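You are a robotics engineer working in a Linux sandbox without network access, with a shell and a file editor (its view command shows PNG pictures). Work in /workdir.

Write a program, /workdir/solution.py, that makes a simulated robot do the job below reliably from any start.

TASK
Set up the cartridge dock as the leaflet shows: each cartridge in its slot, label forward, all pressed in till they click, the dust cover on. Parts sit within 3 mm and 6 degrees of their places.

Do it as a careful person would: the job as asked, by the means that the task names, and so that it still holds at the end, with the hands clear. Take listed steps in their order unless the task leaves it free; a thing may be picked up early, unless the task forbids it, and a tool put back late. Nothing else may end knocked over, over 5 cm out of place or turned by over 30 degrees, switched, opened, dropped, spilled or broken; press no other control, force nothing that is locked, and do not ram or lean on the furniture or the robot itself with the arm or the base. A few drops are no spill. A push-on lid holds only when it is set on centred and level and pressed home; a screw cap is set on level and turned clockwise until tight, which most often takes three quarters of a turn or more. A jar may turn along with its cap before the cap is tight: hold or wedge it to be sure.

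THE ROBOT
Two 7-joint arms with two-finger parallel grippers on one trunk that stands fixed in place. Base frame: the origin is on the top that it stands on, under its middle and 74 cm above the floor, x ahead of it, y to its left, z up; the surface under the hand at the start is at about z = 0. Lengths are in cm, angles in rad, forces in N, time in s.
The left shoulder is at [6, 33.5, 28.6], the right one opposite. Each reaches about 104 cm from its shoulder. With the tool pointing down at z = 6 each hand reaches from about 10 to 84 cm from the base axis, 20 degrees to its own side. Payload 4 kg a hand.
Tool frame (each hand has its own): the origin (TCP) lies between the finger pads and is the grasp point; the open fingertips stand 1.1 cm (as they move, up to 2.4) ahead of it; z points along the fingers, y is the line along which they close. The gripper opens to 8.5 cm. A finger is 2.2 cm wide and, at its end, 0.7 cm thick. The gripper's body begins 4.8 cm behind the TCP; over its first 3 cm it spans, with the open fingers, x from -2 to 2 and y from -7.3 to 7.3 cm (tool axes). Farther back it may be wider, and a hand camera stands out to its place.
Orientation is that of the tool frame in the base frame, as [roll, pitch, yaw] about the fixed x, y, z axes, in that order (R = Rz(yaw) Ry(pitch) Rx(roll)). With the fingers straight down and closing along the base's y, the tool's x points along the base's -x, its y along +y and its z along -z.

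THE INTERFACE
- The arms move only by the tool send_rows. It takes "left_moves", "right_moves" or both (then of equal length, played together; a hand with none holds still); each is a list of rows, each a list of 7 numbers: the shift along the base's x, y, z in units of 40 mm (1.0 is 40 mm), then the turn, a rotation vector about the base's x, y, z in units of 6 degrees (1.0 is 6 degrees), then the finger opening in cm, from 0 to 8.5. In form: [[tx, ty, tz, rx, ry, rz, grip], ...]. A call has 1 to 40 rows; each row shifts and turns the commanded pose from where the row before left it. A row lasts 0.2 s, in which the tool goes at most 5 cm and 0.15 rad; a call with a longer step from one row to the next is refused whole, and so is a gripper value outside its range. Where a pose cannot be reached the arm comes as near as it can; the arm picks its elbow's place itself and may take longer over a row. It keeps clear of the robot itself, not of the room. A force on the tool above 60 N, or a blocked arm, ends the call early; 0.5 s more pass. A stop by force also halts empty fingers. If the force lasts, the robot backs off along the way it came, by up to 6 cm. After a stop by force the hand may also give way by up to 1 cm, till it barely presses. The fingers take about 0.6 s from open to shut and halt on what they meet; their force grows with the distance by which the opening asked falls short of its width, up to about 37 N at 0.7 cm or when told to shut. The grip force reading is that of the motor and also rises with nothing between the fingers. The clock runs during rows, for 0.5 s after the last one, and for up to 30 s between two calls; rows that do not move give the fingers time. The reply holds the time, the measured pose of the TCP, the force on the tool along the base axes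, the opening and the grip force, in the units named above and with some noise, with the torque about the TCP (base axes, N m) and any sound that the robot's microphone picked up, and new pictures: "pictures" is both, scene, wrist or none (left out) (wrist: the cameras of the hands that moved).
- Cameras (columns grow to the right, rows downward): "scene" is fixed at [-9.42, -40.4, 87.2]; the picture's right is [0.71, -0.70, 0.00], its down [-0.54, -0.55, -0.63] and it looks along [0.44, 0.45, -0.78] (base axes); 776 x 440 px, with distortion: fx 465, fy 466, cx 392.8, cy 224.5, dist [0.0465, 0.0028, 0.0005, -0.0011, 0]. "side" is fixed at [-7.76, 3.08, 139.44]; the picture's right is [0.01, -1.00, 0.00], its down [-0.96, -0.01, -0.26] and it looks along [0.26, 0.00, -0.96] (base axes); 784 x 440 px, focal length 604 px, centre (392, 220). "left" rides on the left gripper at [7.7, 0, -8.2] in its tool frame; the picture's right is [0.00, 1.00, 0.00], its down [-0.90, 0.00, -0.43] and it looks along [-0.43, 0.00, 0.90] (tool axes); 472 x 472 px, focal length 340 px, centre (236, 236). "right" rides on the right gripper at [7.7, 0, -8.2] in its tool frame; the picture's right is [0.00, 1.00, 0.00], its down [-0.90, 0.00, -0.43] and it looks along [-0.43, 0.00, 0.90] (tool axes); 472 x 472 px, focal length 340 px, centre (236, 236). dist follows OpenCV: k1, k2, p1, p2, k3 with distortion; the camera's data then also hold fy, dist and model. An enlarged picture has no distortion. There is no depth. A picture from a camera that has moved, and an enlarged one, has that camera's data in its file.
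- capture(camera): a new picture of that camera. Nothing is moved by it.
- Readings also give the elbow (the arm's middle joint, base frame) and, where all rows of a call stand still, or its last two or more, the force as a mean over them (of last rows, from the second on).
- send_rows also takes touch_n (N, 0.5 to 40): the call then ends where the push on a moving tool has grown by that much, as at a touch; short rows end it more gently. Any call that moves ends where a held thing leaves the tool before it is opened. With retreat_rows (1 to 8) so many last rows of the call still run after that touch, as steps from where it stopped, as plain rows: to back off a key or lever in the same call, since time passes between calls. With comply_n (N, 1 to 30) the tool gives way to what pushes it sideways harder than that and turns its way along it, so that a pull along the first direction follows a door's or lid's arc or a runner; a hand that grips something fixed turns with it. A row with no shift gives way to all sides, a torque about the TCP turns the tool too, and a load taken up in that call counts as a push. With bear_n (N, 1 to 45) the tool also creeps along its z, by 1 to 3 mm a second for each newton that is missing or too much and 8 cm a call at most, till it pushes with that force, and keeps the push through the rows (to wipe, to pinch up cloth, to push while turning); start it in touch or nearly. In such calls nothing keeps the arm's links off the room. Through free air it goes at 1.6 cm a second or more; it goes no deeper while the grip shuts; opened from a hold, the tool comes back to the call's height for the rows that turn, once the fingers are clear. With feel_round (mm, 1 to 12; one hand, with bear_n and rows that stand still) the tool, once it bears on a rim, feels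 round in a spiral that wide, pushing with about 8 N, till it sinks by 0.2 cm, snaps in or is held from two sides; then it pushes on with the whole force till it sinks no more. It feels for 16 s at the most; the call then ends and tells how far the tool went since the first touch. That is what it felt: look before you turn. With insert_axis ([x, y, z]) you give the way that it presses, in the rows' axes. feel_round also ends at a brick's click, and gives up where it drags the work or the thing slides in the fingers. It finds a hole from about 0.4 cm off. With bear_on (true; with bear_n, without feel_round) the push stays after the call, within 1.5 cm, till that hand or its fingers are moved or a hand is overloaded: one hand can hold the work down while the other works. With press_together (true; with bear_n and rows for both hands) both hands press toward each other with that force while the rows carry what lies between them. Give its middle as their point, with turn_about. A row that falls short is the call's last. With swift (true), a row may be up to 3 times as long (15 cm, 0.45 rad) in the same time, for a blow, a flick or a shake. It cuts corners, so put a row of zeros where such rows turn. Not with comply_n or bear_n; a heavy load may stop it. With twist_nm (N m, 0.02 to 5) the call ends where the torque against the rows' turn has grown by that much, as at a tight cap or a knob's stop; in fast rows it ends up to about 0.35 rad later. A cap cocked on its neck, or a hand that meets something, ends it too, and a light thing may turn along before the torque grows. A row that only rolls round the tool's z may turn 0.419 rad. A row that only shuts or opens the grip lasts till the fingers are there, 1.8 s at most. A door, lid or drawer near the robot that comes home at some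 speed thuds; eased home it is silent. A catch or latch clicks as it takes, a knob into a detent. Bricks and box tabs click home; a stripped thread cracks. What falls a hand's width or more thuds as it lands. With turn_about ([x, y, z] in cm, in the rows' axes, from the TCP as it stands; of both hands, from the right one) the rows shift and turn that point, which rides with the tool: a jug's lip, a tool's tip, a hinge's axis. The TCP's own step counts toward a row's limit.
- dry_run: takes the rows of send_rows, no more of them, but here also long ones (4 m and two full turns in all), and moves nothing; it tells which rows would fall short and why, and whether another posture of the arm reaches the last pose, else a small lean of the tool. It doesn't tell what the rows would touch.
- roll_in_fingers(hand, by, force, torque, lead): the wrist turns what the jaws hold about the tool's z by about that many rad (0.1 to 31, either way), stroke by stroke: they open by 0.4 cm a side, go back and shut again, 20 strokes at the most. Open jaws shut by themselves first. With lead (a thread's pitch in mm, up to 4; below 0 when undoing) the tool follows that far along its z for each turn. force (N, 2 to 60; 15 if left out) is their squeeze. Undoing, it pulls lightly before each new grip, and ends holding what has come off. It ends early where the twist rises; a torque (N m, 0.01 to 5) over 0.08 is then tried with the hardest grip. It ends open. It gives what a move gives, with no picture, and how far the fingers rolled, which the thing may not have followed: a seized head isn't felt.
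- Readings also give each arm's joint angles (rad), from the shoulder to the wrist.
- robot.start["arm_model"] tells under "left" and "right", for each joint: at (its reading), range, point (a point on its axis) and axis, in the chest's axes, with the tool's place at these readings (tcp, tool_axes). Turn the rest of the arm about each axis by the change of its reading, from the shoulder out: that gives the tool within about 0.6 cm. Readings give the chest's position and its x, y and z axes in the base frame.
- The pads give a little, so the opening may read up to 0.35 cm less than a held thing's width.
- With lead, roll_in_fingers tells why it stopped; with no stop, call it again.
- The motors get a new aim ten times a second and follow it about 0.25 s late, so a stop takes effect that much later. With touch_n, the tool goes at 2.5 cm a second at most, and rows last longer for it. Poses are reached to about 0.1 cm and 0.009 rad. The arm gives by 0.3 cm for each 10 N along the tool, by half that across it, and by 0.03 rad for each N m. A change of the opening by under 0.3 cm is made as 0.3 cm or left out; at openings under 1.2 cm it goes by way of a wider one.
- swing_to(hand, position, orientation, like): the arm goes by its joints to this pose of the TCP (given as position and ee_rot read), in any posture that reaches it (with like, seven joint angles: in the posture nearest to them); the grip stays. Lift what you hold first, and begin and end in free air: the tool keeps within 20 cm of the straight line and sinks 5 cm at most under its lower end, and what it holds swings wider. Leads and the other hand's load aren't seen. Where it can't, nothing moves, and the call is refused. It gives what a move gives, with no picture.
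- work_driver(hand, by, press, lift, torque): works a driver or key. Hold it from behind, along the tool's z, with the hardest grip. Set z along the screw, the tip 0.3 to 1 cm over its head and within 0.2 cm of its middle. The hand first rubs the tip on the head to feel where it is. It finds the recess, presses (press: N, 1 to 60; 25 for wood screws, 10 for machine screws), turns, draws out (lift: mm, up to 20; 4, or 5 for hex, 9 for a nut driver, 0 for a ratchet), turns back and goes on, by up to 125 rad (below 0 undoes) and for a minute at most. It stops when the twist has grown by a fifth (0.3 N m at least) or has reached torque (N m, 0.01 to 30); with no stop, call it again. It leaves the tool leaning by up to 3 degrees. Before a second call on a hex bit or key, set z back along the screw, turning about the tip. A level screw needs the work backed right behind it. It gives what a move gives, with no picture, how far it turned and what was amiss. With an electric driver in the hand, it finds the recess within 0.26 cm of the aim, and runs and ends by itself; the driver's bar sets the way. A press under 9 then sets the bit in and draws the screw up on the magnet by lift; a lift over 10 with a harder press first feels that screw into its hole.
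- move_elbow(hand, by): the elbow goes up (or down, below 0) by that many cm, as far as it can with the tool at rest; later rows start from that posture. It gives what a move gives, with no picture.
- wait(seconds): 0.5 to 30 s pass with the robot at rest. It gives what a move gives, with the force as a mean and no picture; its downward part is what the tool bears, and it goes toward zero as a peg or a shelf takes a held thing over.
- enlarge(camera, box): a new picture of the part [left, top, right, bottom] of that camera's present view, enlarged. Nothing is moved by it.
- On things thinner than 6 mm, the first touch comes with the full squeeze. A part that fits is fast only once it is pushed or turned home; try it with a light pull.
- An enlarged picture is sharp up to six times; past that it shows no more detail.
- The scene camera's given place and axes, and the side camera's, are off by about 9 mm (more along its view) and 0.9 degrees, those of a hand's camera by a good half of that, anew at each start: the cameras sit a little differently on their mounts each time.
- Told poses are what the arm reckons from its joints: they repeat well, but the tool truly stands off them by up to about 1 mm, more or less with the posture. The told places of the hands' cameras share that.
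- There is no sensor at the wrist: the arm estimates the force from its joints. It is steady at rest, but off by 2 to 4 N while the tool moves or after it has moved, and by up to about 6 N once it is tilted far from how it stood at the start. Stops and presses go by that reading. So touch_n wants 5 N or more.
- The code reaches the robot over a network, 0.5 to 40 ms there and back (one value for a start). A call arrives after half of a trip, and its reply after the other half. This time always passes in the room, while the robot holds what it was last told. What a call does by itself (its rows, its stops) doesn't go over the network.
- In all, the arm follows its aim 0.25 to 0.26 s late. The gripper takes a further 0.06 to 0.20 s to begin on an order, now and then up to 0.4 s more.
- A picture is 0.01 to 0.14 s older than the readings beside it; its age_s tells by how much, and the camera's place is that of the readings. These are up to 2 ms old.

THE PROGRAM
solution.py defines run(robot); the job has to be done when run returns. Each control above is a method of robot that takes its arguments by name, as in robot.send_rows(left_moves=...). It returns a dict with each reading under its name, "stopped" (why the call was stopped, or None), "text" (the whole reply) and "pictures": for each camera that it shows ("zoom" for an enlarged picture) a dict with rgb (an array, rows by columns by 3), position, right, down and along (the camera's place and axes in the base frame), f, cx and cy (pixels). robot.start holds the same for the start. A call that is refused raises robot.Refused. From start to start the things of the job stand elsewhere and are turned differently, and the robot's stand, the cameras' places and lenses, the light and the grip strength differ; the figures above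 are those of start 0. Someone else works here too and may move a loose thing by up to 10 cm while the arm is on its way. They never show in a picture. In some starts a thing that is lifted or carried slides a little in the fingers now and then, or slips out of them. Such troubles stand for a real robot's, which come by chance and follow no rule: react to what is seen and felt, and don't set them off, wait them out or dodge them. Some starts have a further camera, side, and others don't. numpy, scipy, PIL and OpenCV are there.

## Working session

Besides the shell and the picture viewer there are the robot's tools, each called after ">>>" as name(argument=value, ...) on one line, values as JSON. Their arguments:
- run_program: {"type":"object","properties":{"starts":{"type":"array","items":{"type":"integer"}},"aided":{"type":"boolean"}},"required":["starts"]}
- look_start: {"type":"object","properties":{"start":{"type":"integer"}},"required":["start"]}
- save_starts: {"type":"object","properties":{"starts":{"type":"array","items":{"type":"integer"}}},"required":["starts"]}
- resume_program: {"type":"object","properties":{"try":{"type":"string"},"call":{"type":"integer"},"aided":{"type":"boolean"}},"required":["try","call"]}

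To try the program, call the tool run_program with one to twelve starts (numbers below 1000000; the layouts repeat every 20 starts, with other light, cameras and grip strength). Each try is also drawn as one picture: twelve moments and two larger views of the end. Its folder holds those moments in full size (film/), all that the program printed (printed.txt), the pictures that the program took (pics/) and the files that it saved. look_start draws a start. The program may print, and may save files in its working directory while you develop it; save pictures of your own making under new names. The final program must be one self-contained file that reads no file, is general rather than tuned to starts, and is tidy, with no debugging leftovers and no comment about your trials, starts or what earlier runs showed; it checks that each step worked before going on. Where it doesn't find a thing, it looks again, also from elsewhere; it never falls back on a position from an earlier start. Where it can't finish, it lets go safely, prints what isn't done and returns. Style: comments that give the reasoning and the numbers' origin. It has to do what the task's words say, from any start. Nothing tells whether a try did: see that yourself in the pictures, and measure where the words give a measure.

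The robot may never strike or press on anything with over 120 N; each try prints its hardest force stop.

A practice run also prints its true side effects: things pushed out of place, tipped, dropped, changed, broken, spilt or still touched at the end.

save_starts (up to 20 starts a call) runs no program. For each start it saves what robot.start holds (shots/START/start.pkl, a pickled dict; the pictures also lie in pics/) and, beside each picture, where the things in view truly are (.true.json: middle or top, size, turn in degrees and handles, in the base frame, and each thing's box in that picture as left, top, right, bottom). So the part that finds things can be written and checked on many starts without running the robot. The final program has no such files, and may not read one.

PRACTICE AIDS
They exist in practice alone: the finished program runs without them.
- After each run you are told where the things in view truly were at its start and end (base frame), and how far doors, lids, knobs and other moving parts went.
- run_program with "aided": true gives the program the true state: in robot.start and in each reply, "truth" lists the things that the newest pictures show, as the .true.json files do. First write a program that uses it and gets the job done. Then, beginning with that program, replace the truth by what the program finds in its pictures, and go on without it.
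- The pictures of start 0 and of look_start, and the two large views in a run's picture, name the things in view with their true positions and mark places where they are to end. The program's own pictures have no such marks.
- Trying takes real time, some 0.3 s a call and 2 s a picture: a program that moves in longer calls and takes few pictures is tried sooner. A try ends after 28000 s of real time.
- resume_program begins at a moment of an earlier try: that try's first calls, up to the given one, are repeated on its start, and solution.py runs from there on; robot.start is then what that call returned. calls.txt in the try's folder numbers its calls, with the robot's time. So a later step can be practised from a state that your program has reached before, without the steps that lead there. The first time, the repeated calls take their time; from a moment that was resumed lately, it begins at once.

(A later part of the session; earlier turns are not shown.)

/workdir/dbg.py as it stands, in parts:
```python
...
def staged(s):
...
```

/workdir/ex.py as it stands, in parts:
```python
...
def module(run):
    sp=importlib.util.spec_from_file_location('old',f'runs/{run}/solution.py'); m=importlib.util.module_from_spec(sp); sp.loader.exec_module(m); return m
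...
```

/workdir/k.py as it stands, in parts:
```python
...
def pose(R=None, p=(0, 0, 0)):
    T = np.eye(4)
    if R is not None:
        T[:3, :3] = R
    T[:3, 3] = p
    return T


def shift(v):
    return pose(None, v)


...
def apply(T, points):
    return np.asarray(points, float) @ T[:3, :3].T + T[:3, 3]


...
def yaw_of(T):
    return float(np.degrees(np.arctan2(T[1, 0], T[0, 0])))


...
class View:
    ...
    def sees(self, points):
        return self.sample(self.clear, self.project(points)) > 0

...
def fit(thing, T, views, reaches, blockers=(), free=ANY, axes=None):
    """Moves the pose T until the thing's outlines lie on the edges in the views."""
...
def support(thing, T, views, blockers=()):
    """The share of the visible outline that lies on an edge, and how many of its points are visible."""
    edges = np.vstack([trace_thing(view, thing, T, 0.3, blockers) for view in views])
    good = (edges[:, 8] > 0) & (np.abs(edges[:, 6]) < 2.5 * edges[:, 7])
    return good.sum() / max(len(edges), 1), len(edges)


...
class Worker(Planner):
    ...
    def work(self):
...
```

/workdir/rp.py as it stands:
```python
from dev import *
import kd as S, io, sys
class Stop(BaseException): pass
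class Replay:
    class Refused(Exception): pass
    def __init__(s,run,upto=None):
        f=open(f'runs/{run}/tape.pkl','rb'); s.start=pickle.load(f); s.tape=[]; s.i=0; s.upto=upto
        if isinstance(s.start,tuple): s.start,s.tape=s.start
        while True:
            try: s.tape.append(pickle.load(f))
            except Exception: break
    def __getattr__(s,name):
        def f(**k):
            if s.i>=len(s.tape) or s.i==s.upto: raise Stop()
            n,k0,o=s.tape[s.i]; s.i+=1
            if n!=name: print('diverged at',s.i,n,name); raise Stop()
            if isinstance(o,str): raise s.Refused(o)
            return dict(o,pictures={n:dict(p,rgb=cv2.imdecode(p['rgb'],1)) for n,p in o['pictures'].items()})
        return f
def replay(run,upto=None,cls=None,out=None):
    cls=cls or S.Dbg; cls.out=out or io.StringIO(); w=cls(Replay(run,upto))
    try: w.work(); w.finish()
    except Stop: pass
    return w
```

View /workdir/tmp/m.png

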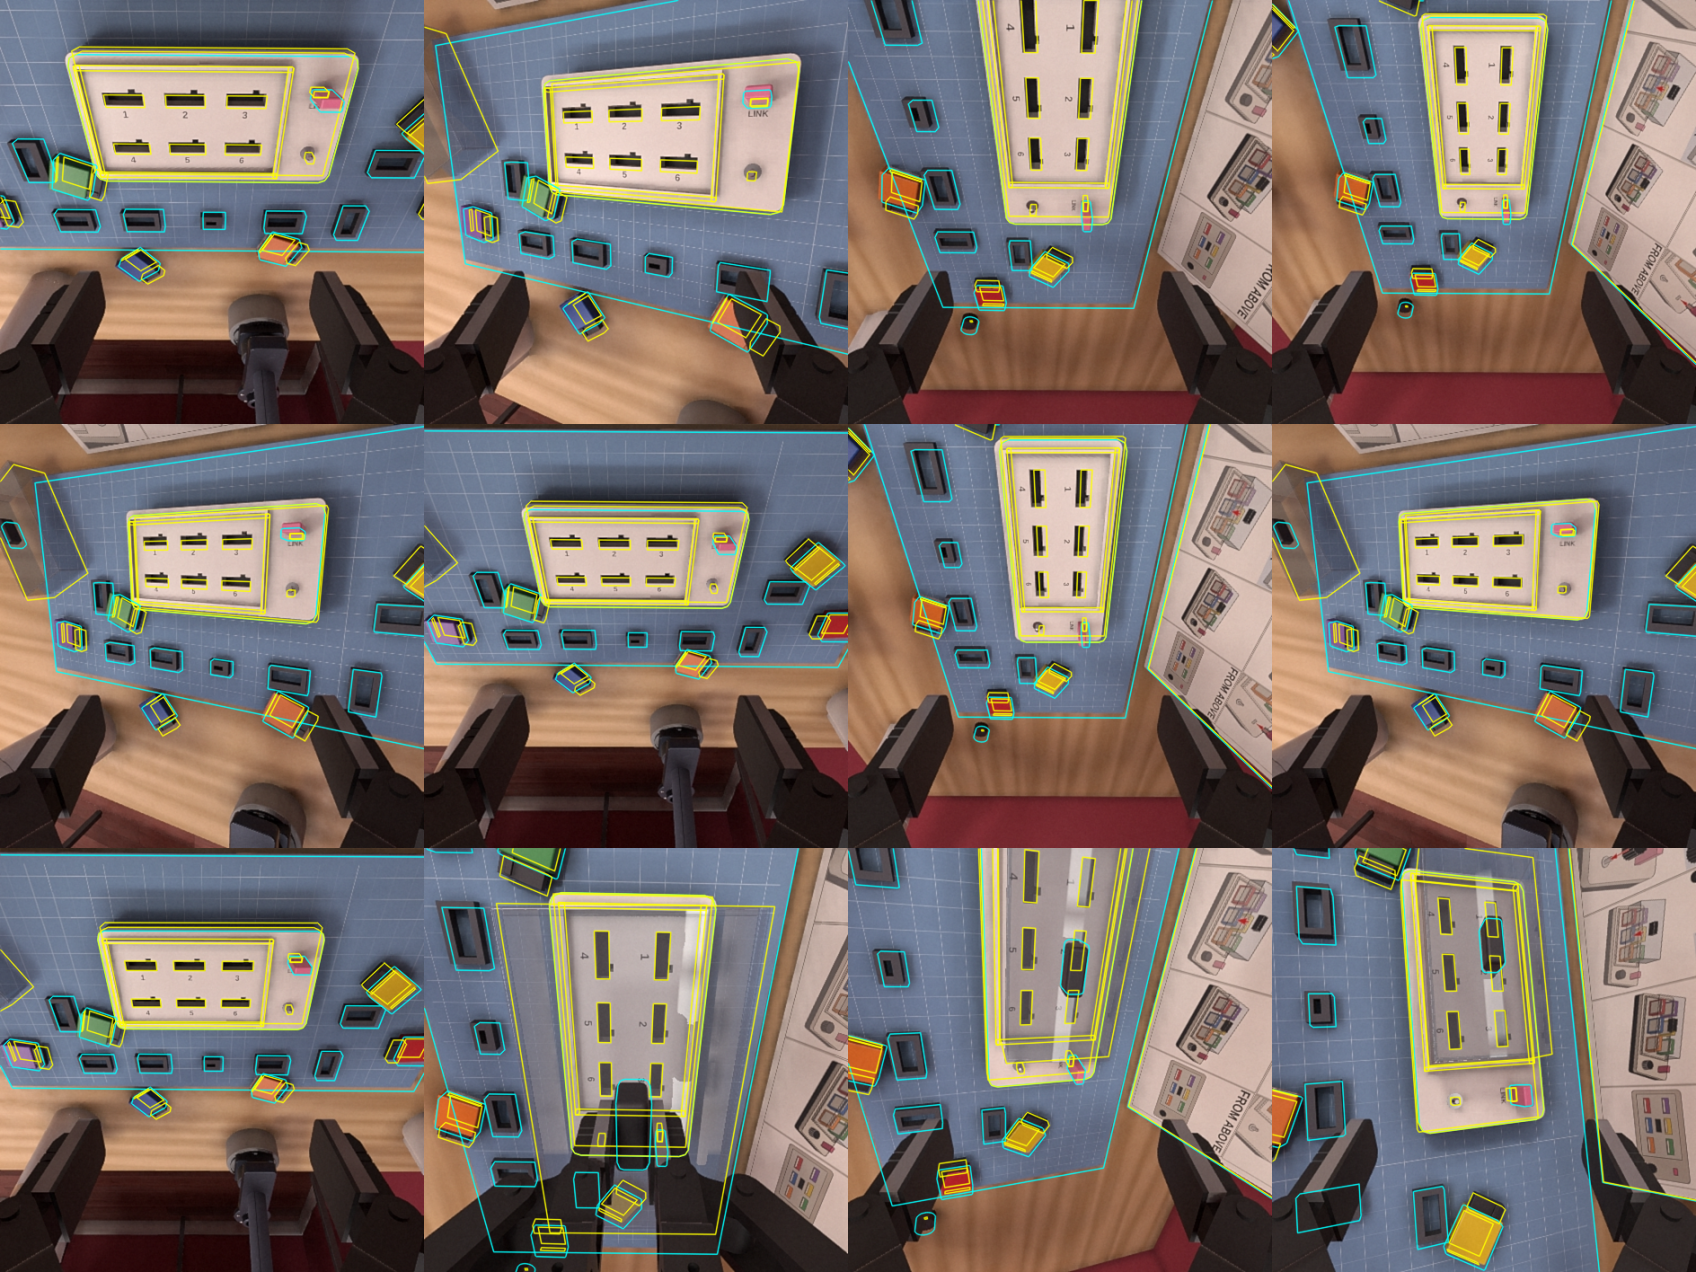

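```bash
cd /workdir; cat src/55_fit.py src/50_views.py
```

```text
# ----------------------------------------------------------------------------- fitting models to pictures
ANY, FLAT = (0, 1, 2, 3, 4, 5), (0, 1, 5)       # which shifts (0-2) and turns (3-5) a fit may use


def patches(view, thing, T):
    """The thing's patches of one colour: their corners, their solid, and the colour that they show, if it is known.

    The faces of coloured plastic are lit so unequally that each one is taken by itself.
    """
    eye = np.linalg.solve(T, np.append(view.eye, 1))[:3]
    for solid in thing.outlined:
        if solid.tone not in COLOURS:
            yield apply(T, solid.vertices), solid, None
        for normal, face in solid.faces if solid.tone in COLOURS or solid.tone == "black" else ():
            # The sides of black things are too dark to tell from each other.
            if unit(eye - face[0]) @ normal > 0.2 and (solid.tone != "black" or T[2, :3] @ normal > 0.6):
                spots = apply(T, solid.spots[solid.normals @ normal > 0])
                pixels = view.project(spots)
                seen = view.sees(spots)
                matching = seen & (view.sample(view.tone(solid.tone), pixels) > 0.4)
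                if matching.sum() > max(2, 0.4 * seen.sum()):
                    yield apply(T, face), solid, np.median(view.sample(view.image, pixels)[matching], axis=0)


def trace(view, vertices, tone, own, reach, blockers):
    """Looks across a patch's outline for its edge in the picture, up to reach cm to each side.

    Gives, for each visible point of the outline: the point, the normal of the plane through the eye and the
    edge, the point's distance from that plane, how sure that distance is, and whether an edge was found.
    """
    if view.depth(vertices).min() < 1.5:
        return np.zeros((0, 9))
    pixels = view.project(vertices)
    ring = cv2.convexHull(pixels, returnPoints=False)[:, 0]
    ring = np.append(ring, ring[0])
    sides = np.diff(pixels[ring], axis=0)
    arc = np.concatenate([[0], np.cumsum(np.linalg.norm(sides, axis=1))])
    count = int(np.clip(arc[-1] / 5, 8, 120))
    side, share = np.divmod(np.interp((np.arange(count) + 0.5) / count * arc[-1], arc, np.arange(len(arc))), 1)
    side = side.astype(int)
    points = vertices[ring[side]] + share[:, None] * (vertices[ring[side + 1]] - vertices[ring[side]])
    visible = view.sees(points) & ~hidden(view.eye, points, blockers)
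    if not visible.any():
        return np.zeros((0, 9))
    points, along = points[visible], unit(sides[side[visible]])
    outward, at, scale = along[:, ::-1] * [1, -1], view.project(points), view.f / view.depth(points)
    width = int(np.clip(reach * scale.mean(), 2, 60))
    steps = np.arange(-width - 4, width + 5)
    lines = (at[:, None] + outward[:, None] * steps[:, None]).astype(np.float32)
    colour, clear = view.sample(view.image, lines), view.sample(view.clear, lines)
    if own is None:
        match = view.sample(view.tone(tone), lines)
    else:       # across one face, shading changes the colour by up to a fifth
        match = ramp(np.linalg.norm(colour - own, axis=2) / np.linalg.norm(own), 0.35, 0.1)
    # The edge is where the colour changes fastest, among the places where the patch ends.
    ends = np.clip(match[:, :-6] - match[:, 6:], 0, 1) * clear[:, :-6] * clear[:, 6:]
    strength = np.linalg.norm(colour[:, 4:-2] - colour[:, 2:-4], axis=2) * np.sqrt(ends)
    k = 1 + (strength * np.exp(-0.5 * (steps[3:-3] / (width + 2)) ** 2))[:, 1:-1].argmax(axis=1)
    before, peak, after = (strength[np.arange(len(k)), k + i] for i in (-1, 0, 1))
    offset = steps[3:-3][k] + np.clip(0.5 * (after - before) / np.maximum(2 * peak - before - after, 1e-6), -1, 1)
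    found = (peak > 0.008) & (ends[np.arange(len(k)), k] > 0.2) & (np.abs(offset) < width + 0.5)
    edge = at + outward * offset[:, None]
    normals = unit(cross(view.rays(edge), view.rays(edge + along))) @ view.camera[:3, :3].T
    # An edge is good to about half a pixel; the arm's told pose and the models add 0.3 mm.
    return np.column_stack([points, normals, ((points - view.eye) * normals).sum(axis=1), np.hypot(0.5 / scale, 0.03), found])


def trace_thing(view, thing, T, reach, blockers):
    own = thing.boxes(T, opaque=True)
    return np.vstack([np.zeros((0, 9))] + [
        trace(view, vertices, solid.tone, colour, reach, list(blockers) + (own[1:] if solid is thing.body else own[:1]))
        for vertices, solid, colour in patches(view, thing, T)])


def leverage(edges, origin):
    """How each edge distance changes with a small shift and turn of the thing, in the axes of origin."""
    normals = edges[:, 3:6] @ origin[:3, :3]
    return np.hstack([normals, cross((edges[:, :3] - origin[:3, 3]) @ origin[:3, :3], normals)])


def robust_step(J, edges, reach, damping):
    """The least-squares step that brings the outlines on to their edges, deaf to stray edges."""
    distance, sigma, found = edges[:, 6:].T
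    step = np.zeros(J.shape[1])
    for tolerance in (reach / 2, reach / 3, reach / 5, reach / 5):
        weight = found / sigma ** 2 / (1 + ((distance + J @ step) / np.maximum(1.5 * sigma, tolerance)) ** 2) ** 2
        step = -np.linalg.solve(J.T @ (J * weight[:, None]) + np.diag(damping), J.T @ (weight * distance))
    return step


def fit(thing, T, views, reaches, blockers=(), free=ANY, axes=None):
    """Moves the pose T until the thing's outlines lie on the edges in the views."""
    free = list(free)
    for reach in reaches:
        edges = np.vstack([trace_thing(view, thing, T, reach, blockers) for view in views])
        origin = pose(axes, T[:3, 3])
        step = np.zeros(6)
        step[free] = robust_step(leverage(edges, origin)[:, free], edges, reach, np.array([20, 20, 20, 150, 150, 150])[free])
        if thing.body.cylinder:     # nothing shows its turn about its own axis, so that is left alone
            axis = T[:3, 2] @ origin[:3, :3]
            step[3:] -= axis * (axis @ step[3:])
        T = origin @ twist(step) @ np.linalg.inv(origin) @ T
    return T


def support(thing, T, views, blockers=()):
    """The share of the visible outline that lies on an edge, and how many of its points are visible."""
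    edges = np.vstack([trace_thing(view, thing, T, 0.3, blockers) for view in views])
    good = (edges[:, 8] > 0) & (np.abs(edges[:, 6]) < 2.5 * edges[:, 7])
    return good.sum() / max(len(edges), 1), len(edges)


def evidence(thing, poses, views, blockers=()):
    """For each pose: the area in cm² that shows the right material less twice the area that doesn't, and all area."""
    gain, seen = np.zeros(len(poses)), np.zeros(len(poses))
    R, origins = poses[:, :3, :3], poses[:, None, :3, 3]
    for solid in [*thing.solids, *thing.marks]:
        if solid.tone in ("glass", None):
            continue
        points = solid.spots @ R.transpose(0, 2, 1) + origins
        others = [other.box for other in thing.solids if other is not solid and other.tone not in ("hole", "glass")]
        for view in views:
            eye = (view.eye - origins) @ R
            area = np.maximum((solid.normals * unit(eye - solid.spots)).sum(axis=-1), 0) * view.sees(points)
            if area.any():
                area *= ~hidden(eye, solid.spots, others) & ~hidden(view.eye, points, blockers)
                area *= view.f / 10 / np.maximum(view.depth(origins), 20)       # near views count for more
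                gain += (area * (3 * view.sample(view.tone(solid.tone), view.project(points)) - 2)).sum(axis=1)
                seen += area.sum(axis=1)
    return gain, seen


def calibrate(dock, views, sightings):
    """Finds the dock's pose together with each camera's place on its mount and each arm's offset.

    Views from opposite sides may at first disagree by 3 cm. So the first round starts from the sightings:
    for each view, the pose at which it alone shows the dock.
    """
    arms = list(dict.fromkeys(view.arm for view in views))
    for reach, tolerance in ((0.3, 8), (0.7, 0.7), (0.5, 0.5), (0.3, 0.3), (0.2, 0.2), (0.15, 0.15)):
        edges, J, origin = [], [], shift(dock.pose[:3, 3])
        for view, T in sightings.items():
            found = trace_thing(view, dock, T, reach, ())
            found[:, :3] = apply(dock.pose @ np.linalg.inv(T), found[:, :3])
            found[:, 6] = ((found[:, :3] - view.eye) * found[:, 3:6]).sum(axis=1)
            moved = leverage(found, origin)
            own = -np.hstack([leverage(found, view.camera), moved[:, :2]])
            edges.append(found)
            J.append(np.hstack([moved[:, FLAT], *(own * (arm is view.arm) for arm in arms)]))
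        damping = [1, 1, 150] + [20, 20, 20, 4e4, 4e4, 4e4, 500, 500] * len(arms)
        step = robust_step(np.vstack(J), np.vstack(edges), tolerance, damping)
        dock.pose = origin @ twist([step[0], step[1], 0, 0, 0, step[2]]) @ np.linalg.inv(origin) @ dock.pose
        for arm, change in zip(arms, step[3:].reshape(-1, 8)):
            arm.mount = arm.mount @ twist(change)
            arm.correct(np.append(change[6:], 0))
        for view in views:
            view.place()
        sightings = dict.fromkeys(views, dock.pose)

# ----------------------------------------------------------------------------- pictures
# Hue of each plastic once white is balanced, how far it may stray, and the saturations between which it
# begins to count. Blue has to beat the board (up to 0.38) and orange the wooden table (up to 0.48).
COLOURS = {"purple": (267, 22, 0.15, 0.28), "yellow": (49, 14, 0.42, 0.60), "green": (128, 40, 0.10, 0.22),
           "red": (-2, 13, 0.30, 0.48), "blue": (226, 17, 0.37, 0.50), "orange": (17, 16, 0.34, 0.56),
           "pink": (-24, 17, 0.18, 0.32)}


def ramp(value, zero, one):
    return np.clip((value - zero) / (one - zero), 0, 1)


def hidden(eye, points, boxes):
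    """Which points lie behind one of the boxes, seen from the eye."""
    covered = np.zeros((points - eye).shape[:-1], bool)
    for T, size in boxes:
        start, way = (eye - T[:3, 3]) @ T[:3, :3], (points - eye) @ T[:3, :3] + 1e-9
        middle, half = -start / way, np.asarray(size) / 2 / np.abs(way)
        near, far = middle - half, middle + half
        enter = np.maximum(np.maximum(near[..., 0], near[..., 1]), near[..., 2])
        leave = np.minimum(np.minimum(far[..., 0], far[..., 1]), far[..., 2])
        covered |= (enter < leave) & (enter < 0.993) & (leave > 0)
    return covered


class View:
    """One picture from a hand camera, with all that is needed to measure in it."""

    def __init__(self, picture, arm):
        self.arm, self.tool, self.rgb = arm, arm.tool, picture["rgb"]
        axes = np.column_stack([picture["right"], picture["down"], picture["along"]])
        self.told = pose(Rot.from_matrix(axes).as_matrix(), picture["position"])
        self.f, self.middle = picture["f"], np.array([picture["cx"], picture["cy"]]) - 0.5
        links, hand = (balls[0] for balls in arm.balls())
        self.fingers = np.split(hand[:2 * FINGER_BALLS], 2)
        self.robot = np.vstack([links, arm.foot, arm.other.body(), MAST])
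        self.develop()

    def develop(self):
        """Applies the camera's white balance and its place."""
        self.image = cv2.GaussianBlur(self.rgb.astype(np.float32), (0, 0), 0.8) / self.arm.white.astype(np.float32)
        self.place()

    def place(self):
        """Applies the camera's place on its mount and blanks out the robot."""
        self.camera = shift(self.arm.offset) @ self.told @ self.arm.mount
        self.eye = self.camera[:3, 3]
        self.clear = np.zeros(self.rgb.shape[:2], np.uint8)
        self.clear[2:-20, 2:-2] = 1         # the palm shows in the lowest rows
        for balls in [*self.robot[:, None], *(part for finger in self.fingers for part in np.split(finger, [29]))]:
            balls = balls[self.depth(balls[:, :3]) > balls[:, 3]]
            if len(balls):
                rim = balls[:, None, :3] + (balls[:, None, 3:] + 0.08) * (circle(12) @ self.camera[:3, :2].T)
                self.paint(self.clear, rim.reshape(-1, 3), 0)

    def paint(self, mask, points, value):
        cv2.fillConvexPoly(mask, cv2.convexHull(self.project(points).round().astype(np.int32)), value)

    def depth(self, points):
        return (points - self.eye) @ self.camera[:3, 2]

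    def project(self, points):
        local = (points - self.eye) @ self.camera[:3, :3]
        return (local[..., :2] / np.maximum(local[..., 2:], 0.5) * self.f + self.middle).astype(np.float32)

    def rays(self, pixels):
        return np.concatenate([(pixels - self.middle) / self.f, np.ones(pixels.shape[:-1] + (1,))], axis=-1)

    @staticmethod
    def sample(image, pixels):
        values = cv2.remap(image, pixels.reshape(-1, pixels.shape[-2], 2), None, cv2.INTER_LINEAR)
        return values.reshape(pixels.shape[:-1] + image.shape[2:])

    def sees(self, points):
        return self.sample(self.clear, self.project(points)) > 0

    @functools.lru_cache(maxsize=80)        # a map takes up nearly a megabyte
    def tone(self, name):
        """A map, from 0 to 1, of how much each pixel looks like this material."""
        return self.classify(name).astype(np.float32)

    def classify(self, name):
        if name in ("value", "least", "hue"):
            r, g, b = cv2.split(self.image)
            # The warm light overexposes red first. In orange, pink and wood, red stands about 2.4 times as far
            # over the least channel as the third one does; where that would outshine white, it is yellow.
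            least, step = np.minimum(g, b), np.abs(g - b)
            restored = least + step * np.where(least + 2.4 * step < 1.18, 2.4, 1.25)
            r = np.where(r * self.arm.white[0] > 248, np.maximum(r, restored), r)
            if name == "hue":
                return np.degrees(np.arctan2(0.866 * (g - b), r - (g + b) / 2))
            return np.maximum(r, np.maximum(g, b)) if name == "value" else np.minimum(r, least)
        if name == "saturation":    # the 0.03 keeps the grain of black things from passing for colour
            return (self.tone("value") - self.tone("least")) / (self.tone("value") + 0.03)
        if name == "shade":         # brightness against the surroundings, over 5 cm at the table's distance
            size, value = int(5 * self.f / max(self.eye[2] - 2, 12)) | 1, self.tone("value")
            around = cv2.morphologyEx(value, cv2.MORPH_CLOSE, np.ones((size, size)))
            return value / np.maximum(around, 0.7 * np.percentile(value[::8, ::8], 65))
        saturation = self.tone("saturation")
        if name in COLOURS or name == "board":
            hue, spread, low, high = COLOURS.get(name, (216, 25, 0.08, 0.22))
            off = (self.tone("hue") - hue + 180) % 360 - 180
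            if name == "blue":      # gloss pales it to the board's saturation, but the board's hue ends at 222
                saturation = saturation + 0.15 * ramp(off, -5, -1)
            match = ramp(np.abs(off), spread, spread * 0.6) * ramp(saturation, low, high)
            return match if name == "board" else np.maximum(match, self.tone("dim"))
        if name == "dim":           # a side face takes on the colour of what is near it, so it counts neither way
            return 0.5 * ramp(self.tone("shade"), 0.8, 0.65) * ramp(saturation, 0.15, 0.3)
        grey = ramp(saturation, 0.30, 0.16)
        if name == "black":
            # A shadow is as dark as glossy black plastic, but it keeps its colour. Where two colours meet,
            # they mix to a thin grey line, which the opening removes.
            black = np.maximum(ramp(self.tone("shade"), 0.85, 0.62) * grey,
                               ramp(self.tone("shade"), 0.52, 0.34) * ramp(saturation, 0.55, 0.4))
            return cv2.morphologyEx(black, cv2.MORPH_OPEN, np.ones((3, 3)))
        if name == "glass":         # the cover pulls whatever lies behind it towards a middle grey
            return cv2.GaussianBlur(1.5 - 3.5 * saturation - 3 * np.maximum(self.tone("least") - 0.5, 0), (0, 0), 1.0)
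        if name == "pit":           # a small hole that is darker still than the black plastic round it
            value = cv2.GaussianBlur(self.tone("value"), (0, 0), 1.0)
            size = int(1.1 * self.f / max(self.eye[2] - 2, 12)) | 1
            return ramp(value / (cv2.morphologyEx(value, cv2.MORPH_CLOSE, np.ones((size, size))) + 1e-3), 0.9, 0.65)
        if name == "hole":
            return ramp(self.tone("shade"), 0.9, 0.6)
        if name == "metal":         # the stick's plug; what is black may be a socket that hides it
            return np.maximum(self.tone("pale"), 0.5 * self.tone("black"))
        if name == "pale":
            return np.maximum(grey * ramp(self.tone("value"), 0.25, 0.42), self.tone("dim"))
        return grey * ramp(self.tone("least"), 0.40, 0.62)      # white


def balance(views):
    """The colour of white in these views. The white deck may be overexposed; the blue board never is."""
    pixels = np.vstack([view.rgb[::4, ::4][view.clear[::4, ::4] > 0] for view in views]).astype(float)
    order = np.argsort((pixels[:, 2] + 1) / (pixels[:, 0] + 1))
    board = np.median(pixels[order[int(0.86 * len(order)):int(0.97 * len(order))]], axis=0)
    return board / [0.478, 0.596, 0.75]     # the board's colour, measured against the deck
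```

```bash
cd /workdir; export OMP_NUM_THREADS=1 OPENBLAS_NUM_THREADS=1; cat cal2.py; cat > d22.py <<'E'
from ex import *
import contextlib
run=sys.argv[1]; O=module(run)
class D(O.Dbg):
    def snap(s,arm):
        v=super().snap(arm); v.n=s.n; v.q=arm.q; V.append(v); return v
V=[]
D.out=io.StringIO(); w=D(rp.Replay(run)); sc=w.scene
try:
    with contextlib.redirect_stdout(D.out): O.staged(w) if O.SCEN else w.work()
except rp.Stop: pass
for a in w.arms: print(a.name,a.offset,a.mount[:3,3],np.degrees(Rot.from_matrix(a.mount[:3,:3]).as_rotvec()))
T0=O.shift([36,float(sys.argv[2]),0])@O.shift([0,0,sc.dock.pose[2,3]])
for v in V:
    if v.sees(O.apply(T0,sc.dock.vertices)).mean()<0.4: continue
    T=O.fit(sc.dock,T0,[v],(0.8,0.6,0.4,0.3,0.2,0.15),(),O.FLAT); T6=O.fit(sc.dock,T,[v],(0.4,0.3,0.2,0.15,.15),())
    print(v.n,v.arm.name,v.eye.round(0),'right',v.camera[:3,0].round(1),'err',(T-T0)[:2,3].round(2),round(O.yaw_of(T),2),np.round(O.support(sc.dock,T,[v]),2),'6dof',(T6-T0)[:3,3].round(2),np.degrees(Rot.from_matrix(T6[:3,:3]).as_rotvec()).round(1),v.q.round(1))
E
python d22.py 022_start80 8
```

```text
from cal import *
import k as S, multiprocessing as mp
def one(a):
    run,noise=a
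    try: w,V,dock=setup(S,run)
    except Exception as e: return run+' ERR '+str(e)
    sc=w.scene; rng=np.random.default_rng(abs(hash(run))%1000)
    for a in w.arms: a.mount=S.twist(noise*rng.normal(0,1,6)*[.35,.35,.35,.006,.006,.006])
    for v in V: v.place()
    T=sc.dock.pose=sc.find_dock(V[:8])
    if T is None: return run+' no dock'
    sg=sc.sight_dock(V,T)
    S.calibrate(sc.dock,V,sg)
    return f"{run} n{noise} sighted {''.join('x' if v in sg else '.' for v in V)} err {(sc.dock.pose[:2,3]-dock['centre'][:2]).round(2)} off {w.left.offset[:2].round(2)} mount {[np.linalg.norm(a.mount[:3,3]).round(1).item() for a in w.arms]} sup {min(S.support(sc.dock,sc.dock.pose,[v])[0] for v in V[8:]):.2f}"
if __name__=='__main__':
    runs=[f.split('/')[1] for f in sorted(glob.glob('runs/01[5-9]*/tape.pkl'))]
    with mp.Pool(2) as p:
        R=p.map(one,[(r,int(sys.argv[1])) for r in runs],1)
    print('\n'.join(R))
left [-0.036  0.065  0.   ] [ 0.026  0.039 -0.687] [ 0.57   0.087 -0.537]
right [ 0.036 -0.065  0.   ] [-0.206 -0.607  0.544] [0.065 0.617 0.031]
8 left [38. 28. 38.] right [-1.  -0.   0.2] err [0.07 0.06] 0.34 [ 0.83 93.  ] 6dof [0.09 0.1  0.23] [-0.5  0.1  0.4] [-0.2  0.2 -0.   1.8 -0.2  1.4  1.8]
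11 left [23. 15. 38.] right [-1.  -0.  -0.2] err [0.03 0.01] 0.23 [  0.85 276.  ] 6dof [ 0.03  0.02 -0.01] [-0.4 -0.3  0.1] [-0.2 -0.4 -0.4  2.3 -0.4  1.1  1.6]
14 left [38.  3. 38.] right [-1.  -0.   0.2] err [0.06 0.03] 0.34 [  0.98 353.  ] 6dof [ 0.06  0.05 -0.01] [-0.4  0.1  0.4] [ 0.5  0.3  0.   1.7 -0.3  1.3  1.2]
27 right [37. -3. 37.] right [ 1.   0.  -0.2] err [0.05 0.02] 0.16 [  0.98 194.  ] 6dof [0.05 0.02 0.01] [-0.3 -0.4  0.2] [ 0.5  0.3  0.   1.7 -0.3  1.3  1.2]
30 right [36.  9. 24.] right [ 1. -0.  0.] err [0.05 0.01] 0.15 [  0.96 348.  ] 6dof [ 0.05  0.01 -0.01] [-0.1 -0.2  0.2] [ 0.8  0.5  0.   1.9 -0.2  0.7  1. ]
33 right [27.  8. 21.] right [-0.  1.  0.] err [ 0.05 -0.01] 0.19 [  0.86 407.  ] 6dof [ 0.05 -0.01 -0.02] [ 0.1 -0.3  0.2] [ 1.   0.5 -0.   1.7  0.3  0.8  1.8]
37 right [36.  8. 24.] right [-1. -0.  0.] err [0.05 0.03] 0.19 [  0.97 356.  ] 6dof [ 0.05  0.02 -0.01] [0.1 0.1 0.2] [ 1.4  1.   0.9  1.1  2.6 -1.5  0.9]
42 left [36.  8. 25.] right [-1. -0. -0.] err [0.04 0.03] 0.07 [  0.97 348.  ] 6dof [0.04 0.06 0.03] [-0.6 -0.   0.1] [ 0.4  0.3 -0.   2.1 -0.3  0.7  1.4]
45 left [27.  8. 23.] right [-0.  1. -0.] err [ 0.04 -0.08] 0.05 [  0.86 415.  ] 6dof [ 0.02 -0.09  0.06] [0.1 0.5 0.1] [0.8 0.3 0.  2.1 0.3 0.6 2.1]
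49 left [36.  8. 25.] right [1. 0. 0.] err [0.06 0.  ] 0.35 [  0.96 346.  ] 6dof [ 0.05 -0.02  0.07] [ 0.8 -0.5  0.3] [ 0.2  1.2 -1.6  1.6  1.1  1.8  2.9]
52 left [12.  8. 25.] right [0.9 0.  0.4] err [ 0.11 -0.  ] 0.08 [  0.86 341.  ] 6dof [ 0.06 -0.01  0.07] [ 0.3 -0.7  0.4] [ 0.9  0.7 -1.2  2.   0.9  1.4  2.2]
55 left [22. -2. 25.] right [-0.   0.9  0.4] err [-0.    0.06] 0.25 [  0.83 313.  ] 6dof [ 0.09  0.08 -0.12] [0.4 0.2 0.5] [ 0.7  0.7 -0.5  1.5  0.3  1.5  1.8]
58 left [32.  8. 25.] right [-0.  1.  0.] err [-0.02  0.05] 0.13 [  0.9 273. ] 6dof [-0.01  0.05 -0.16] [0.4 1.  0.1] [ 0.   0.9 -0.9  1.6  0.3  1.4  2.2]
81 left [35. 21. 31.] right [-1.   0.1  0.3] err [-0.09  0.04] 0.25 [  0.97 309.  ] 6dof [-0.08  0.04 -0.  ] [-0.4  0.3  0.2] [-0.2  0.3 -0.   2.  -0.5  1.2  2. ]
84 left [26. -1. 31.] right [-0.   0.9  0.4] err [0.02 0.12] 0.41 [  0.86 326.  ] 6dof [ 0.05  0.12 -0.06] [0.4 0.1 0.5] [ 0.6  0.7 -0.5  1.4  0.3  1.6  1.9]
87 left [13. 12. 31.] right [0.9 0.  0.4] err [0.2  0.15] 0.2 [  0.83 342.  ] 6dof [0.08 0.12 0.15] [ 0.5 -0.5  0.5] [ 0.8  0.4 -1.   2.   0.7  1.3  2.5]
90 left [18. 11. 23.] right [0.9 0.  0.4] err [0.1 0. ] 0.05 [  0.83 368.  ] 6dof [ 0.03 -0.02  0.08] [ 0.4 -0.5  0.4] [ 0.9  0.5 -0.8  2.1  0.9  1.1  2.4]
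93 left [28.  2. 23.] right [-0.   0.9  0.4] err [0.08 0.02] 0.3 [  0.87 327.  ] 6dof [ 0.13  0.05 -0.1 ] [0.4 0.  0.5] [ 0.6  0.8 -0.5  1.5  0.4  1.4  1.9]
96 left [38. 11. 23.] right [-0.  1.  0.] err [0.01 0.05] 0.17 [  0.95 331.  ] 6dof [ 0.    0.04 -0.09] [0.5 0.5 0.1] [-0.   1.  -0.9  1.4  0.3  1.5  2.3]
109 left [18. 11. 23.] right [-0.  1. -0.] err [ 0.08 -0.09] 0.17 [  0.85 366.  ] 6dof [ 0.13 -0.1  -0.05] [0.  0.3 0.1] [ 0.   0.3 -1.1  2.3  0.8  0.8  1.4]
112 left [38. 11. 23.] right [-0.9 -0.   0.4] err [0.17 0.17] 0.37 [  0.96 272.  ] 6dof [ 0.16  0.18 -0.11] [-0.1  0.1  0.4] [-0.4  0.8 -1.   1.9  0.3  1.1  0.8]
115 left [28.  1. 23.] right [-1. -0.  0.] err [0.32 0.09] 0.29 [  0.87 289.  ] 6dof [0.3  0.09 0.06] [-0.4 -0.6  0.2] [ 0.3  0.5 -0.8  2.   0.5  1.1  0.2]
124 left [12. 11. 23.] right [-0.  1. -0.] err [ 0.05 -0.13] 0.15 [  0.8 298. ] 6dof [ 0.09 -0.12 -0.08] [-0.   0.8  0.1] [ 0.1  0.3 -1.2  2.3  0.8  0.8  1.2]
137 left [ 2. 11. 31.] right [-0.  1. -0.] err [-0.11 -0.21] 0.37 [  0.9 241. ] 6dof [ 0.17 -0.16 -0.24] [-0.1 -0.2  0.2] [ 0.2  0.5 -1.9  2.2  0.7  1.3  0.8]
149 left [ 6. 10. 23.] right [-0.  1. -0.] err [-0.2  -0.35] 0.24 [  0.75 269.  ] 6dof [ 0.06 -0.24 -0.18] [-0.4  0.5  0.3] [ 0.5  1.1 -1.9  2.4  1.   1.7  0.3]
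189 left [50. -1. 23.] right [ 0. -1. -0.] err [-0.1   0.28] 0.25 [  0.9 271. ] 6dof [-0.09  0.27  0.02] [ 0.4 -0.7  0.2] [ 1.   0.7  0.5  1.4 -0.4  1.4 -0.4]
200 left [47.  8. 32.] right [ 0. -1. -0.] err [0.1  0.39] 0.3 [  0.88 375.  ] 6dof [0.1  0.37 0.02] [ 0.3 -0.7  0.2] [ 1.   0.4  0.7  1.6 -0.4  1.4 -0.3]
203 left [36. -3. 32.] right [ 0.  -0.9 -0.4] err [0.26 0.26] -0.19 [  0.87 366.  ] 6dof [0.26 0.25 0.26] [ 0.1 -1.  -0.2] [ 1.6  0.5  0.6  1.6  0.1  1.3 -1. ]
206 left [36. 19. 32.] right [ 1.  0. -0.] err [-0.25  0.35] 0.17 [  0.95 312.  ] 6dof [-0.25  0.31 -0.01] [ 0.9 -0.   0.2] [ 1.4  0.2  1.1  1.9 -0.5  1.1 -1.6]
209 left [36. 23. 38.] right [ 1.  0. -0.] err [-0.27  0.54] 0.21 [  0.96 354.  ] 6dof [-0.26  0.48 -0.07] [1.  0.3 0.2] [ 1.7  0.2  1.5  1.8 -0.4  1.3 -1.6]
212 left [36. -7. 38.] right [ 0.  -0.9 -0.4] err [0.41 0.38] -0.0 [  0.9 336. ] 6dof [0.39 0.22 0.31] [ 0.1 -1.  -0.1] [ 1.5  0.6  0.6  1.3  0.1  1.6 -1. ]
215 left [51.  8. 38.] right [ 0. -1. -0.] err [0.21 0.43] 0.39 [  0.96 349.  ] 6dof [ 0.19  0.41 -0.03] [ 0.3 -0.7  0.3] [ 0.9  0.5  0.6  1.3 -0.3  1.6 -0.3]
218 left [47.  8. 32.] right [ 0. -1. -0.] err [0.07 0.39] 0.31 [  0.96 375.  ] 6dof [0.07 0.36 0.03] [ 0.4 -0.7  0.2] [ 1.   0.5  0.6  1.6 -0.4  1.4 -0.3]
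221 left [36. -3. 32.] right [ 0.  -0.9 -0.4] err [0.26 0.25] -0.19 [  0.87 364.  ] 6dof [0.26 0.24 0.25] [ 0.1 -0.9 -0.2] [ 1.6  0.6  0.7  1.6  0.1  1.3 -1. ]
224 left [36. 19. 32.] right [ 1.  0. -0.] err [-0.27  0.34] 0.19 [  0.94 324.  ] 6dof [-0.27  0.32 -0.01] [ 1.  -0.   0.2] [ 1.4  0.3  1.2  1.9 -0.5  1.1 -1.6]
233 left [40. 49. 28.] right [-0.   0.9 -0.4] err [-0.3  -0.28] 0.93 [  0.77 120.  ] 6dof [-0.4   0.03  0.02] [ 1.4  1.1 -0.1] [ 0.   0.8  1.   1.5 -0.7  1.7 -2.1]
258 left [40. 50. 38.] right [-0.   0.9 -0.4] err [-0.56  0.07] -0.12 [  0.87 210.  ] 6dof [-0.53  0.23  0.06] [ 0.8  1.2 -0.2] [-0.5  0.6  0.   1.3 -0.3  1.7 -2.6]
261 left [50. 27. 38.] right [ 1.   0.1 -0.3] err [0.11 0.56] 0.58 [  0.85 206.  ] 6dof [-0.1   0.46 -0.47] [ 1.2  0.6 -0.1] [ 0.4  0.6 -0.   1.3  0.3  1.7 -2.1]
264 left [31. 27. 38.] right [ 1.  -0.1  0.3] err [0.25 0.36] 0.15 [  0.88 187.  ] 6dof [ 0.28  0.33 -0.25] [ 1.2 -1.   0.4] [ 0.8  0.1 -0.1  2.1  0.6  1.2 -2.7]
270 left [47. 38. 29.] right [ 0.9  0.  -0.4] err [0.09 0.54] 0.84 [  0.74 170.  ] 6dof [-0.29  0.3  -0.62] [ 1.6  0.4 -0.4] [ 0.2  0.6  0.   1.5  0.1  1.5 -1.7]
273 left [37. 47. 29.] right [-0.   0.9 -0.4] err [-0.43 -0.12] 0.07 [  0.8 152. ] 6dof [-0.43  0.05  0.02] [ 0.7  1.  -0.2] [-0.1  0.6  0.6  1.6 -0.5  1.5 -2.3]
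298 left [36. 19. 29.] right [ 1.  0. -0.] err [-0.1   0.24] 0.18 [  0.93 341.  ] 6dof [-0.1   0.24 -0.04] [ 1.1 -0.2  0.1] [ 0.6  0.3  0.   1.9 -0.   1.  -2.2]
310 left [28. 16. 32.] right [1.  0.1 0.3] err [-0.02  0.24] 0.11 [  0.82 327.  ] 6dof [-0.03  0.2   0.  ] [ 0.7 -0.6  0.3] [ 1.   0.   0.   2.1  0.3  0.8 -2.7]
313 left [28.  1. 32.] right [ 1.  -0.1  0.3] err [0.07 0.26] 0.32 [  0.72 370.  ] 6dof [0.   0.25 0.2 ] [ 0.9 -0.8  0.4] [ 1.6  0.7  0.5  1.5  0.2  1.4 -2.7]
316 left [44. 16. 32.] right [ 1.  -0.1 -0.3] err [-0.24  0.42] 0.33 [  0.85 323.  ] 6dof [-0.2   0.4   0.11] [1.1 0.2 0. ] [ 0.9  0.5  0.6  1.5 -0.5  1.5 -1.7]
```

```bash
cd /workdir; cat src/20_kin.py src/10_geom.py; cat cal.py; cat rp.py; ls runs | tr '\n' ' '; cat tmp/mcfull.txt; df -h . | tail -1
```

```text
# ----------------------------------------------------------------------------- arm kinematics
class Chain:
    """One arm's kinematics, from the model that the robot tells; it works on many postures at once."""

    def __init__(self, model, chest):
        self.at = np.array(model["at"])
        self.low, self.high = np.array(model["range"]).T
        self.points = apply(chest, model["point"])
        self.axes = unit(model["axis"]) @ chest[:3, :3].T
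        self.skews = cross(np.eye(3), self.axes[:, None])
        self.tool = chest @ pose(Rot.from_matrix(np.array(model["tool_axes"]).T).as_matrix(), model["tcp"])
        tool, joints, axes = (a[0] for a in self.forward(np.zeros((1, 7))))
        self.upright = tool[:3, :3]
        self.signs = np.sign(axes.sum(axis=1))
        self.base = joints[0] * [1, 1, 0]
        self.shoulder = self.base + Z * joints[1, 2]
        self.upper, self.fore, self.hand = np.diff([joints[1, 2], joints[3, 2], joints[5, 2], tool[2, 3]])

    def forward(self, q):
        """The tool poses, joint places and joint axes of the postures q."""
        n = len(q)
        R, t = np.tile(np.eye(3), (n, 1, 1)), np.zeros((n, 3))
        joints, axes = np.empty((n, 7, 3)), np.empty((n, 7, 3))
        a = (q - self.at)[..., None, None]
        turns = np.eye(3) + np.sin(a) * self.skews + (1 - np.cos(a)) * (self.skews @ self.skews)
        for i, (point, axis) in enumerate(zip(self.points, self.axes)):
            joints[:, i], axes[:, i] = R @ point + t, R @ axis
            R = R @ turns[:, i]
            t = joints[:, i] - R @ point
        T = np.tile(np.eye(4), (n, 1, 1))
        T[:, :3, :3], T[:, :3, 3] = R, t
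        return T @ self.tool, joints, axes

    def refine(self, q, goal, steps=6, turned=True):
        """Moves each posture the least way to its goal pose, or only to its place; also tells which ones arrive."""
        q = np.array(q, float)
        for step in range(steps + 1):
            T, joints, axes = self.forward(q)
            # 30 cm of shift weigh as much as one radian, about the length of the hand.
            spin = cross(np.swapaxes(T[:, :3, :3], -1, -2), np.swapaxes(goal[..., :3, :3], -1, -2)).sum(axis=1) / 2
            error = np.hstack([(goal[..., :3, 3] - T[:, :3, 3]) / 30, spin * turned])
            if step == steps or np.all(np.abs(error) < 1e-4):
                break
            J = np.concatenate([cross(axes, T[:, None, :3, 3] - joints) / 30, axes * turned], axis=2)
            dq = (J @ np.linalg.solve(J.transpose(0, 2, 1) @ J + 1e-4 * np.eye(6), error[..., None]))[..., 0]
            q += dq / np.maximum(1, np.abs(dq).max(axis=1, keepdims=True) / 0.3)
        return q, np.linalg.norm(error, axis=1) < 0.002

    def slack(self, q):
        """How far the joints are from their stops; a nearly stretched elbow counts as a stop."""
        return np.minimum(np.minimum(q - self.low, self.high - q).min(axis=-1), q[..., 3] - 0.3)

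    def solve(self, goal, swivels=(0, -20, 20, -40, 40, -60, 60, -80, 80)):
        """Postures for a tool pose: the closed form of an arm without offsets, then refined."""
        reach = goal[:3, 3] - self.hand * goal[:3, 2] - self.shoulder
        d, a, b = np.linalg.norm(reach), self.upper, self.fore
        bend = np.arccos(np.clip((d * d - a * a - b * b) / (2 * a * b), -1, 1))
        if not 0.25 < bend < self.high[3]:
            return np.zeros((0, 7))
        along = reach / d
        side = unit(cross(Z, along))
        lift = np.arccos((a * a + d * d - b * b) / (2 * a * d))
        s = np.radians(swivels)[:, None]
        out = np.cos(s) * cross(along, side) + np.sin(s) * side
        up = np.cos(lift) * along + np.sin(lift) * out
        hinge = cross(out, along)
        upper = np.stack([cross(hinge, up), hinge, up], axis=2)
        wrist = (upper @ turn(Y, np.degrees(bend))[:3, :3]).transpose(0, 2, 1) @ goal[:3, :3] @ self.upright.T

        def zyz(R, sign):
            return np.column_stack([np.arctan2(sign * R[:, 1, 2], sign * R[:, 0, 2]),
                                    sign * np.arccos(np.clip(R[:, 2, 2], -1, 1)),
                                    np.arctan2(sign * R[:, 2, 1], -sign * R[:, 2, 0])])

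        seeds = np.vstack([np.column_stack([zyz(upper, i), np.full(len(s), bend), zyz(wrist, j)])
                           for i in (1, -1) for j in (1, -1)]) * self.signs
        q, arrived = self.refine(seeds, goal)
        return q[arrived & (self.slack(q) > 0.05)]


# ----------------------------------------------------------------------------- geometry
# Poses are 4 x 4 matrices, lengths are in cm, and angles are in degrees unless they are joint angles.
X, Y, Z = np.eye(3)


def unit(v):
    v = np.asarray(v, float)
    return v / (np.linalg.norm(v, axis=-1, keepdims=True) + 1e-12)


def cross(a, b):
    """As np.cross, which is slow on small arrays."""
    return a[..., [1, 2, 0]] * b[..., [2, 0, 1]] - a[..., [2, 0, 1]] * b[..., [1, 2, 0]]


def pose(R=None, p=(0, 0, 0)):
    T = np.eye(4)
    if R is not None:
        T[:3, :3] = R
    T[:3, 3] = p
    return T


def shift(v):
    return pose(None, v)


def turn(axis, degrees):
    return pose(Rot.from_rotvec(unit(axis) * np.radians(degrees)).as_matrix())


def twist(d):
    """A small change of pose: a shift in cm, then a rotation vector in rad."""
    return pose(Rot.from_rotvec(d[3:6]).as_matrix(), d[:3])


def frame(y, z, p=(0, 0, 0)):
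    """The pose at p with this z axis and with its y axis as near to y as can be."""
    z = unit(z)
    x = unit(cross(y, z))
    return pose(np.column_stack([x, cross(z, x), z]), p)


def apply(T, points):
    return np.asarray(points, float) @ T[:3, :3].T + T[:3, 3]


def angle_between(a, b):
    return float(np.degrees(np.arccos(np.clip(unit(a) @ unit(b), -1, 1))))


def yaw_of(T):
    return float(np.degrees(np.arctan2(T[1, 0], T[0, 0])))


def apart(A, B):
    """How far two poses differ, in cm and in degrees."""
    cosine = (np.trace(A[:3, :3].T @ B[:3, :3]) - 1) / 2
    return float(np.linalg.norm(A[:3, 3] - B[:3, 3])), float(np.degrees(np.arccos(np.clip(cosine, -1, 1))))


def circle(count):
    angles = np.arange(count) * 2 * np.pi / count
    return np.column_stack([np.cos(angles), np.sin(angles)])


def corners(centre, size):
    return np.array(centre, float) + np.array(list(itertools.product((-.5, .5), repeat=3))) * size

# replays get_bearings up to the calibration and keeps its raw views
from ex import *
import os
def grab(run):
    f=f'runs/{run}/cal.pkl'
    if os.path.exists(f): return pickle.load(open(f,'rb'))
    t=rp.Replay(run); out=[]; last=t.start
    for n,k,o in t.tape[:56]:
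        if isinstance(o,str): continue
        if 'left_position' in o and n!='capture': last=o
        if n=='capture': out.append((k['camera'],{a:b for a,b in last.items() if a not in('pictures','truth','text')},o['pictures'][k['camera']]))
    dock=[x for n,k,o in t.tape[:56] if not isinstance(o,str) for x in (lambda tr:tr['things'] if isinstance(tr,dict) else tr)(o.get('truth') or []) if x['name']=='cartridge dock'][0]
    d=(dict(t.start,pictures={}),out[:14],dock); pickle.dump(d,open(f,'wb')); return d
def setup(S,run):
    st,out,dock=grab(run); w=S.Worker(Bot(st)); V=[]
    for cam,o,p in out:
        for a in w.arms: a.read(o)
        V.append(S.View(dict(p,rgb=cv2.imdecode(p['rgb'],1)),w.left if cam=='left' else w.right))
    for a in w.arms: a.white=S.balance([v for v in V[:8] if v.arm is a])
    for v in V: v.develop()
    return w,V,dock
if __name__=='__main__':
    import k as S
    w,V,dock=setup(S,sys.argv[1]); sc=w.scene
    sc.dock.pose=sc.find_dock(V[:8]); print(sc.dock.pose[:3,3],dock['centre'],[a.white for a in w.arms])
    pre=[draw(S,v,[(sc.dock,sc.dock.pose)],sc=1) for v in V[8:]]
    S.calibrate(sc.dock,V)
    for a in w.arms: print(a.name,a.offset,a.mount[:3,3],np.degrees(Rot.from_matrix(a.mount[:3,:3]).as_rotvec()),[np.round(S.support(sc.dock,sc.dock.pose,[v]),2).tolist() for v in V if v.arm is a])
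    sheet(pre+[draw(S,v,[(sc.dock,sc.dock.pose)],sc=1) for v in V[8:]],6,.6)
from dev import *
import kd as S, io, sys
class Stop(BaseException): pass
class Replay:
    class Refused(Exception): pass
    def __init__(s,run,upto=None):
        f=open(f'runs/{run}/tape.pkl','rb'); s.start=pickle.load(f); s.tape=[]; s.i=0; s.upto=upto
        if isinstance(s.start,tuple): s.start,s.tape=s.start
        while True:
            try: s.tape.append(pickle.load(f))
            except Exception: break
    def __getattr__(s,name):
        def f(**k):
            if s.i>=len(s.tape) or s.i==s.upto: raise Stop()
            n,k0,o=s.tape[s.i]; s.i+=1
            if n!=name: print('diverged at',s.i,n,name); raise Stop()
            if isinstance(o,str): raise s.Refused(o)
            return dict(o,pictures={n:dict(p,rgb=cv2.imdecode(p['rgb'],1)) for n,p in o['pictures'].items()})
        return f
def replay(run,upto=None,cls=None,out=None):
    cls=cls or S.Dbg; cls.out=out or io.StringIO(); w=cls(Replay(run,upto))
    try: w.work(); w.finish()
    except Stop: pass
    return w
002_start0 003_start0 004_start0 005_start0 006_start0 007_start0 008_start0 009_start0 010_start20 010_start21 010_start22 010_start23 010_start24 010_start25 010_start26 010_start27 010_start28 010_start29 011_start30 011_start31 011_start32 011_start33 011_start34 011_start35 011_start36 011_start37 011_start38 011_start39 011_start42 011_start49 012_start20 012_start21 013_start20 013_start21 014_start20 014_start21 014_start22 014_start23 014_start24 014_start25 014_start29 014_start30 015_start21 015_start22 015_start23 015_start25 015_start26 015_start27 015_start29 015_start30 016_start28 016_start31 016_start32 016_start33 016_start34 016_start35 016_start36 016_start37 016_start38 016_start39 017_start22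 017_start40 017_start41 017_start43 017_start44 017_start45 017_start46 017_start47 017_start50 017_start52 019_start41 019_start61 019_start62 019_start63 019_start64 019_start65 019_start66 019_start67 019_start68 019_start69 020_start41 020_start62 020_start69 020_start70 020_start71 020_start72 020_start73 020_start74 020_start75 020_start76 021_start70 021_start72 021_start73 021_start76 022_start77 022_start78 022_start79 022_start80 022_start81 022_start82 120 120
/dev/vda        252G  9.2G   72G  12% /
```

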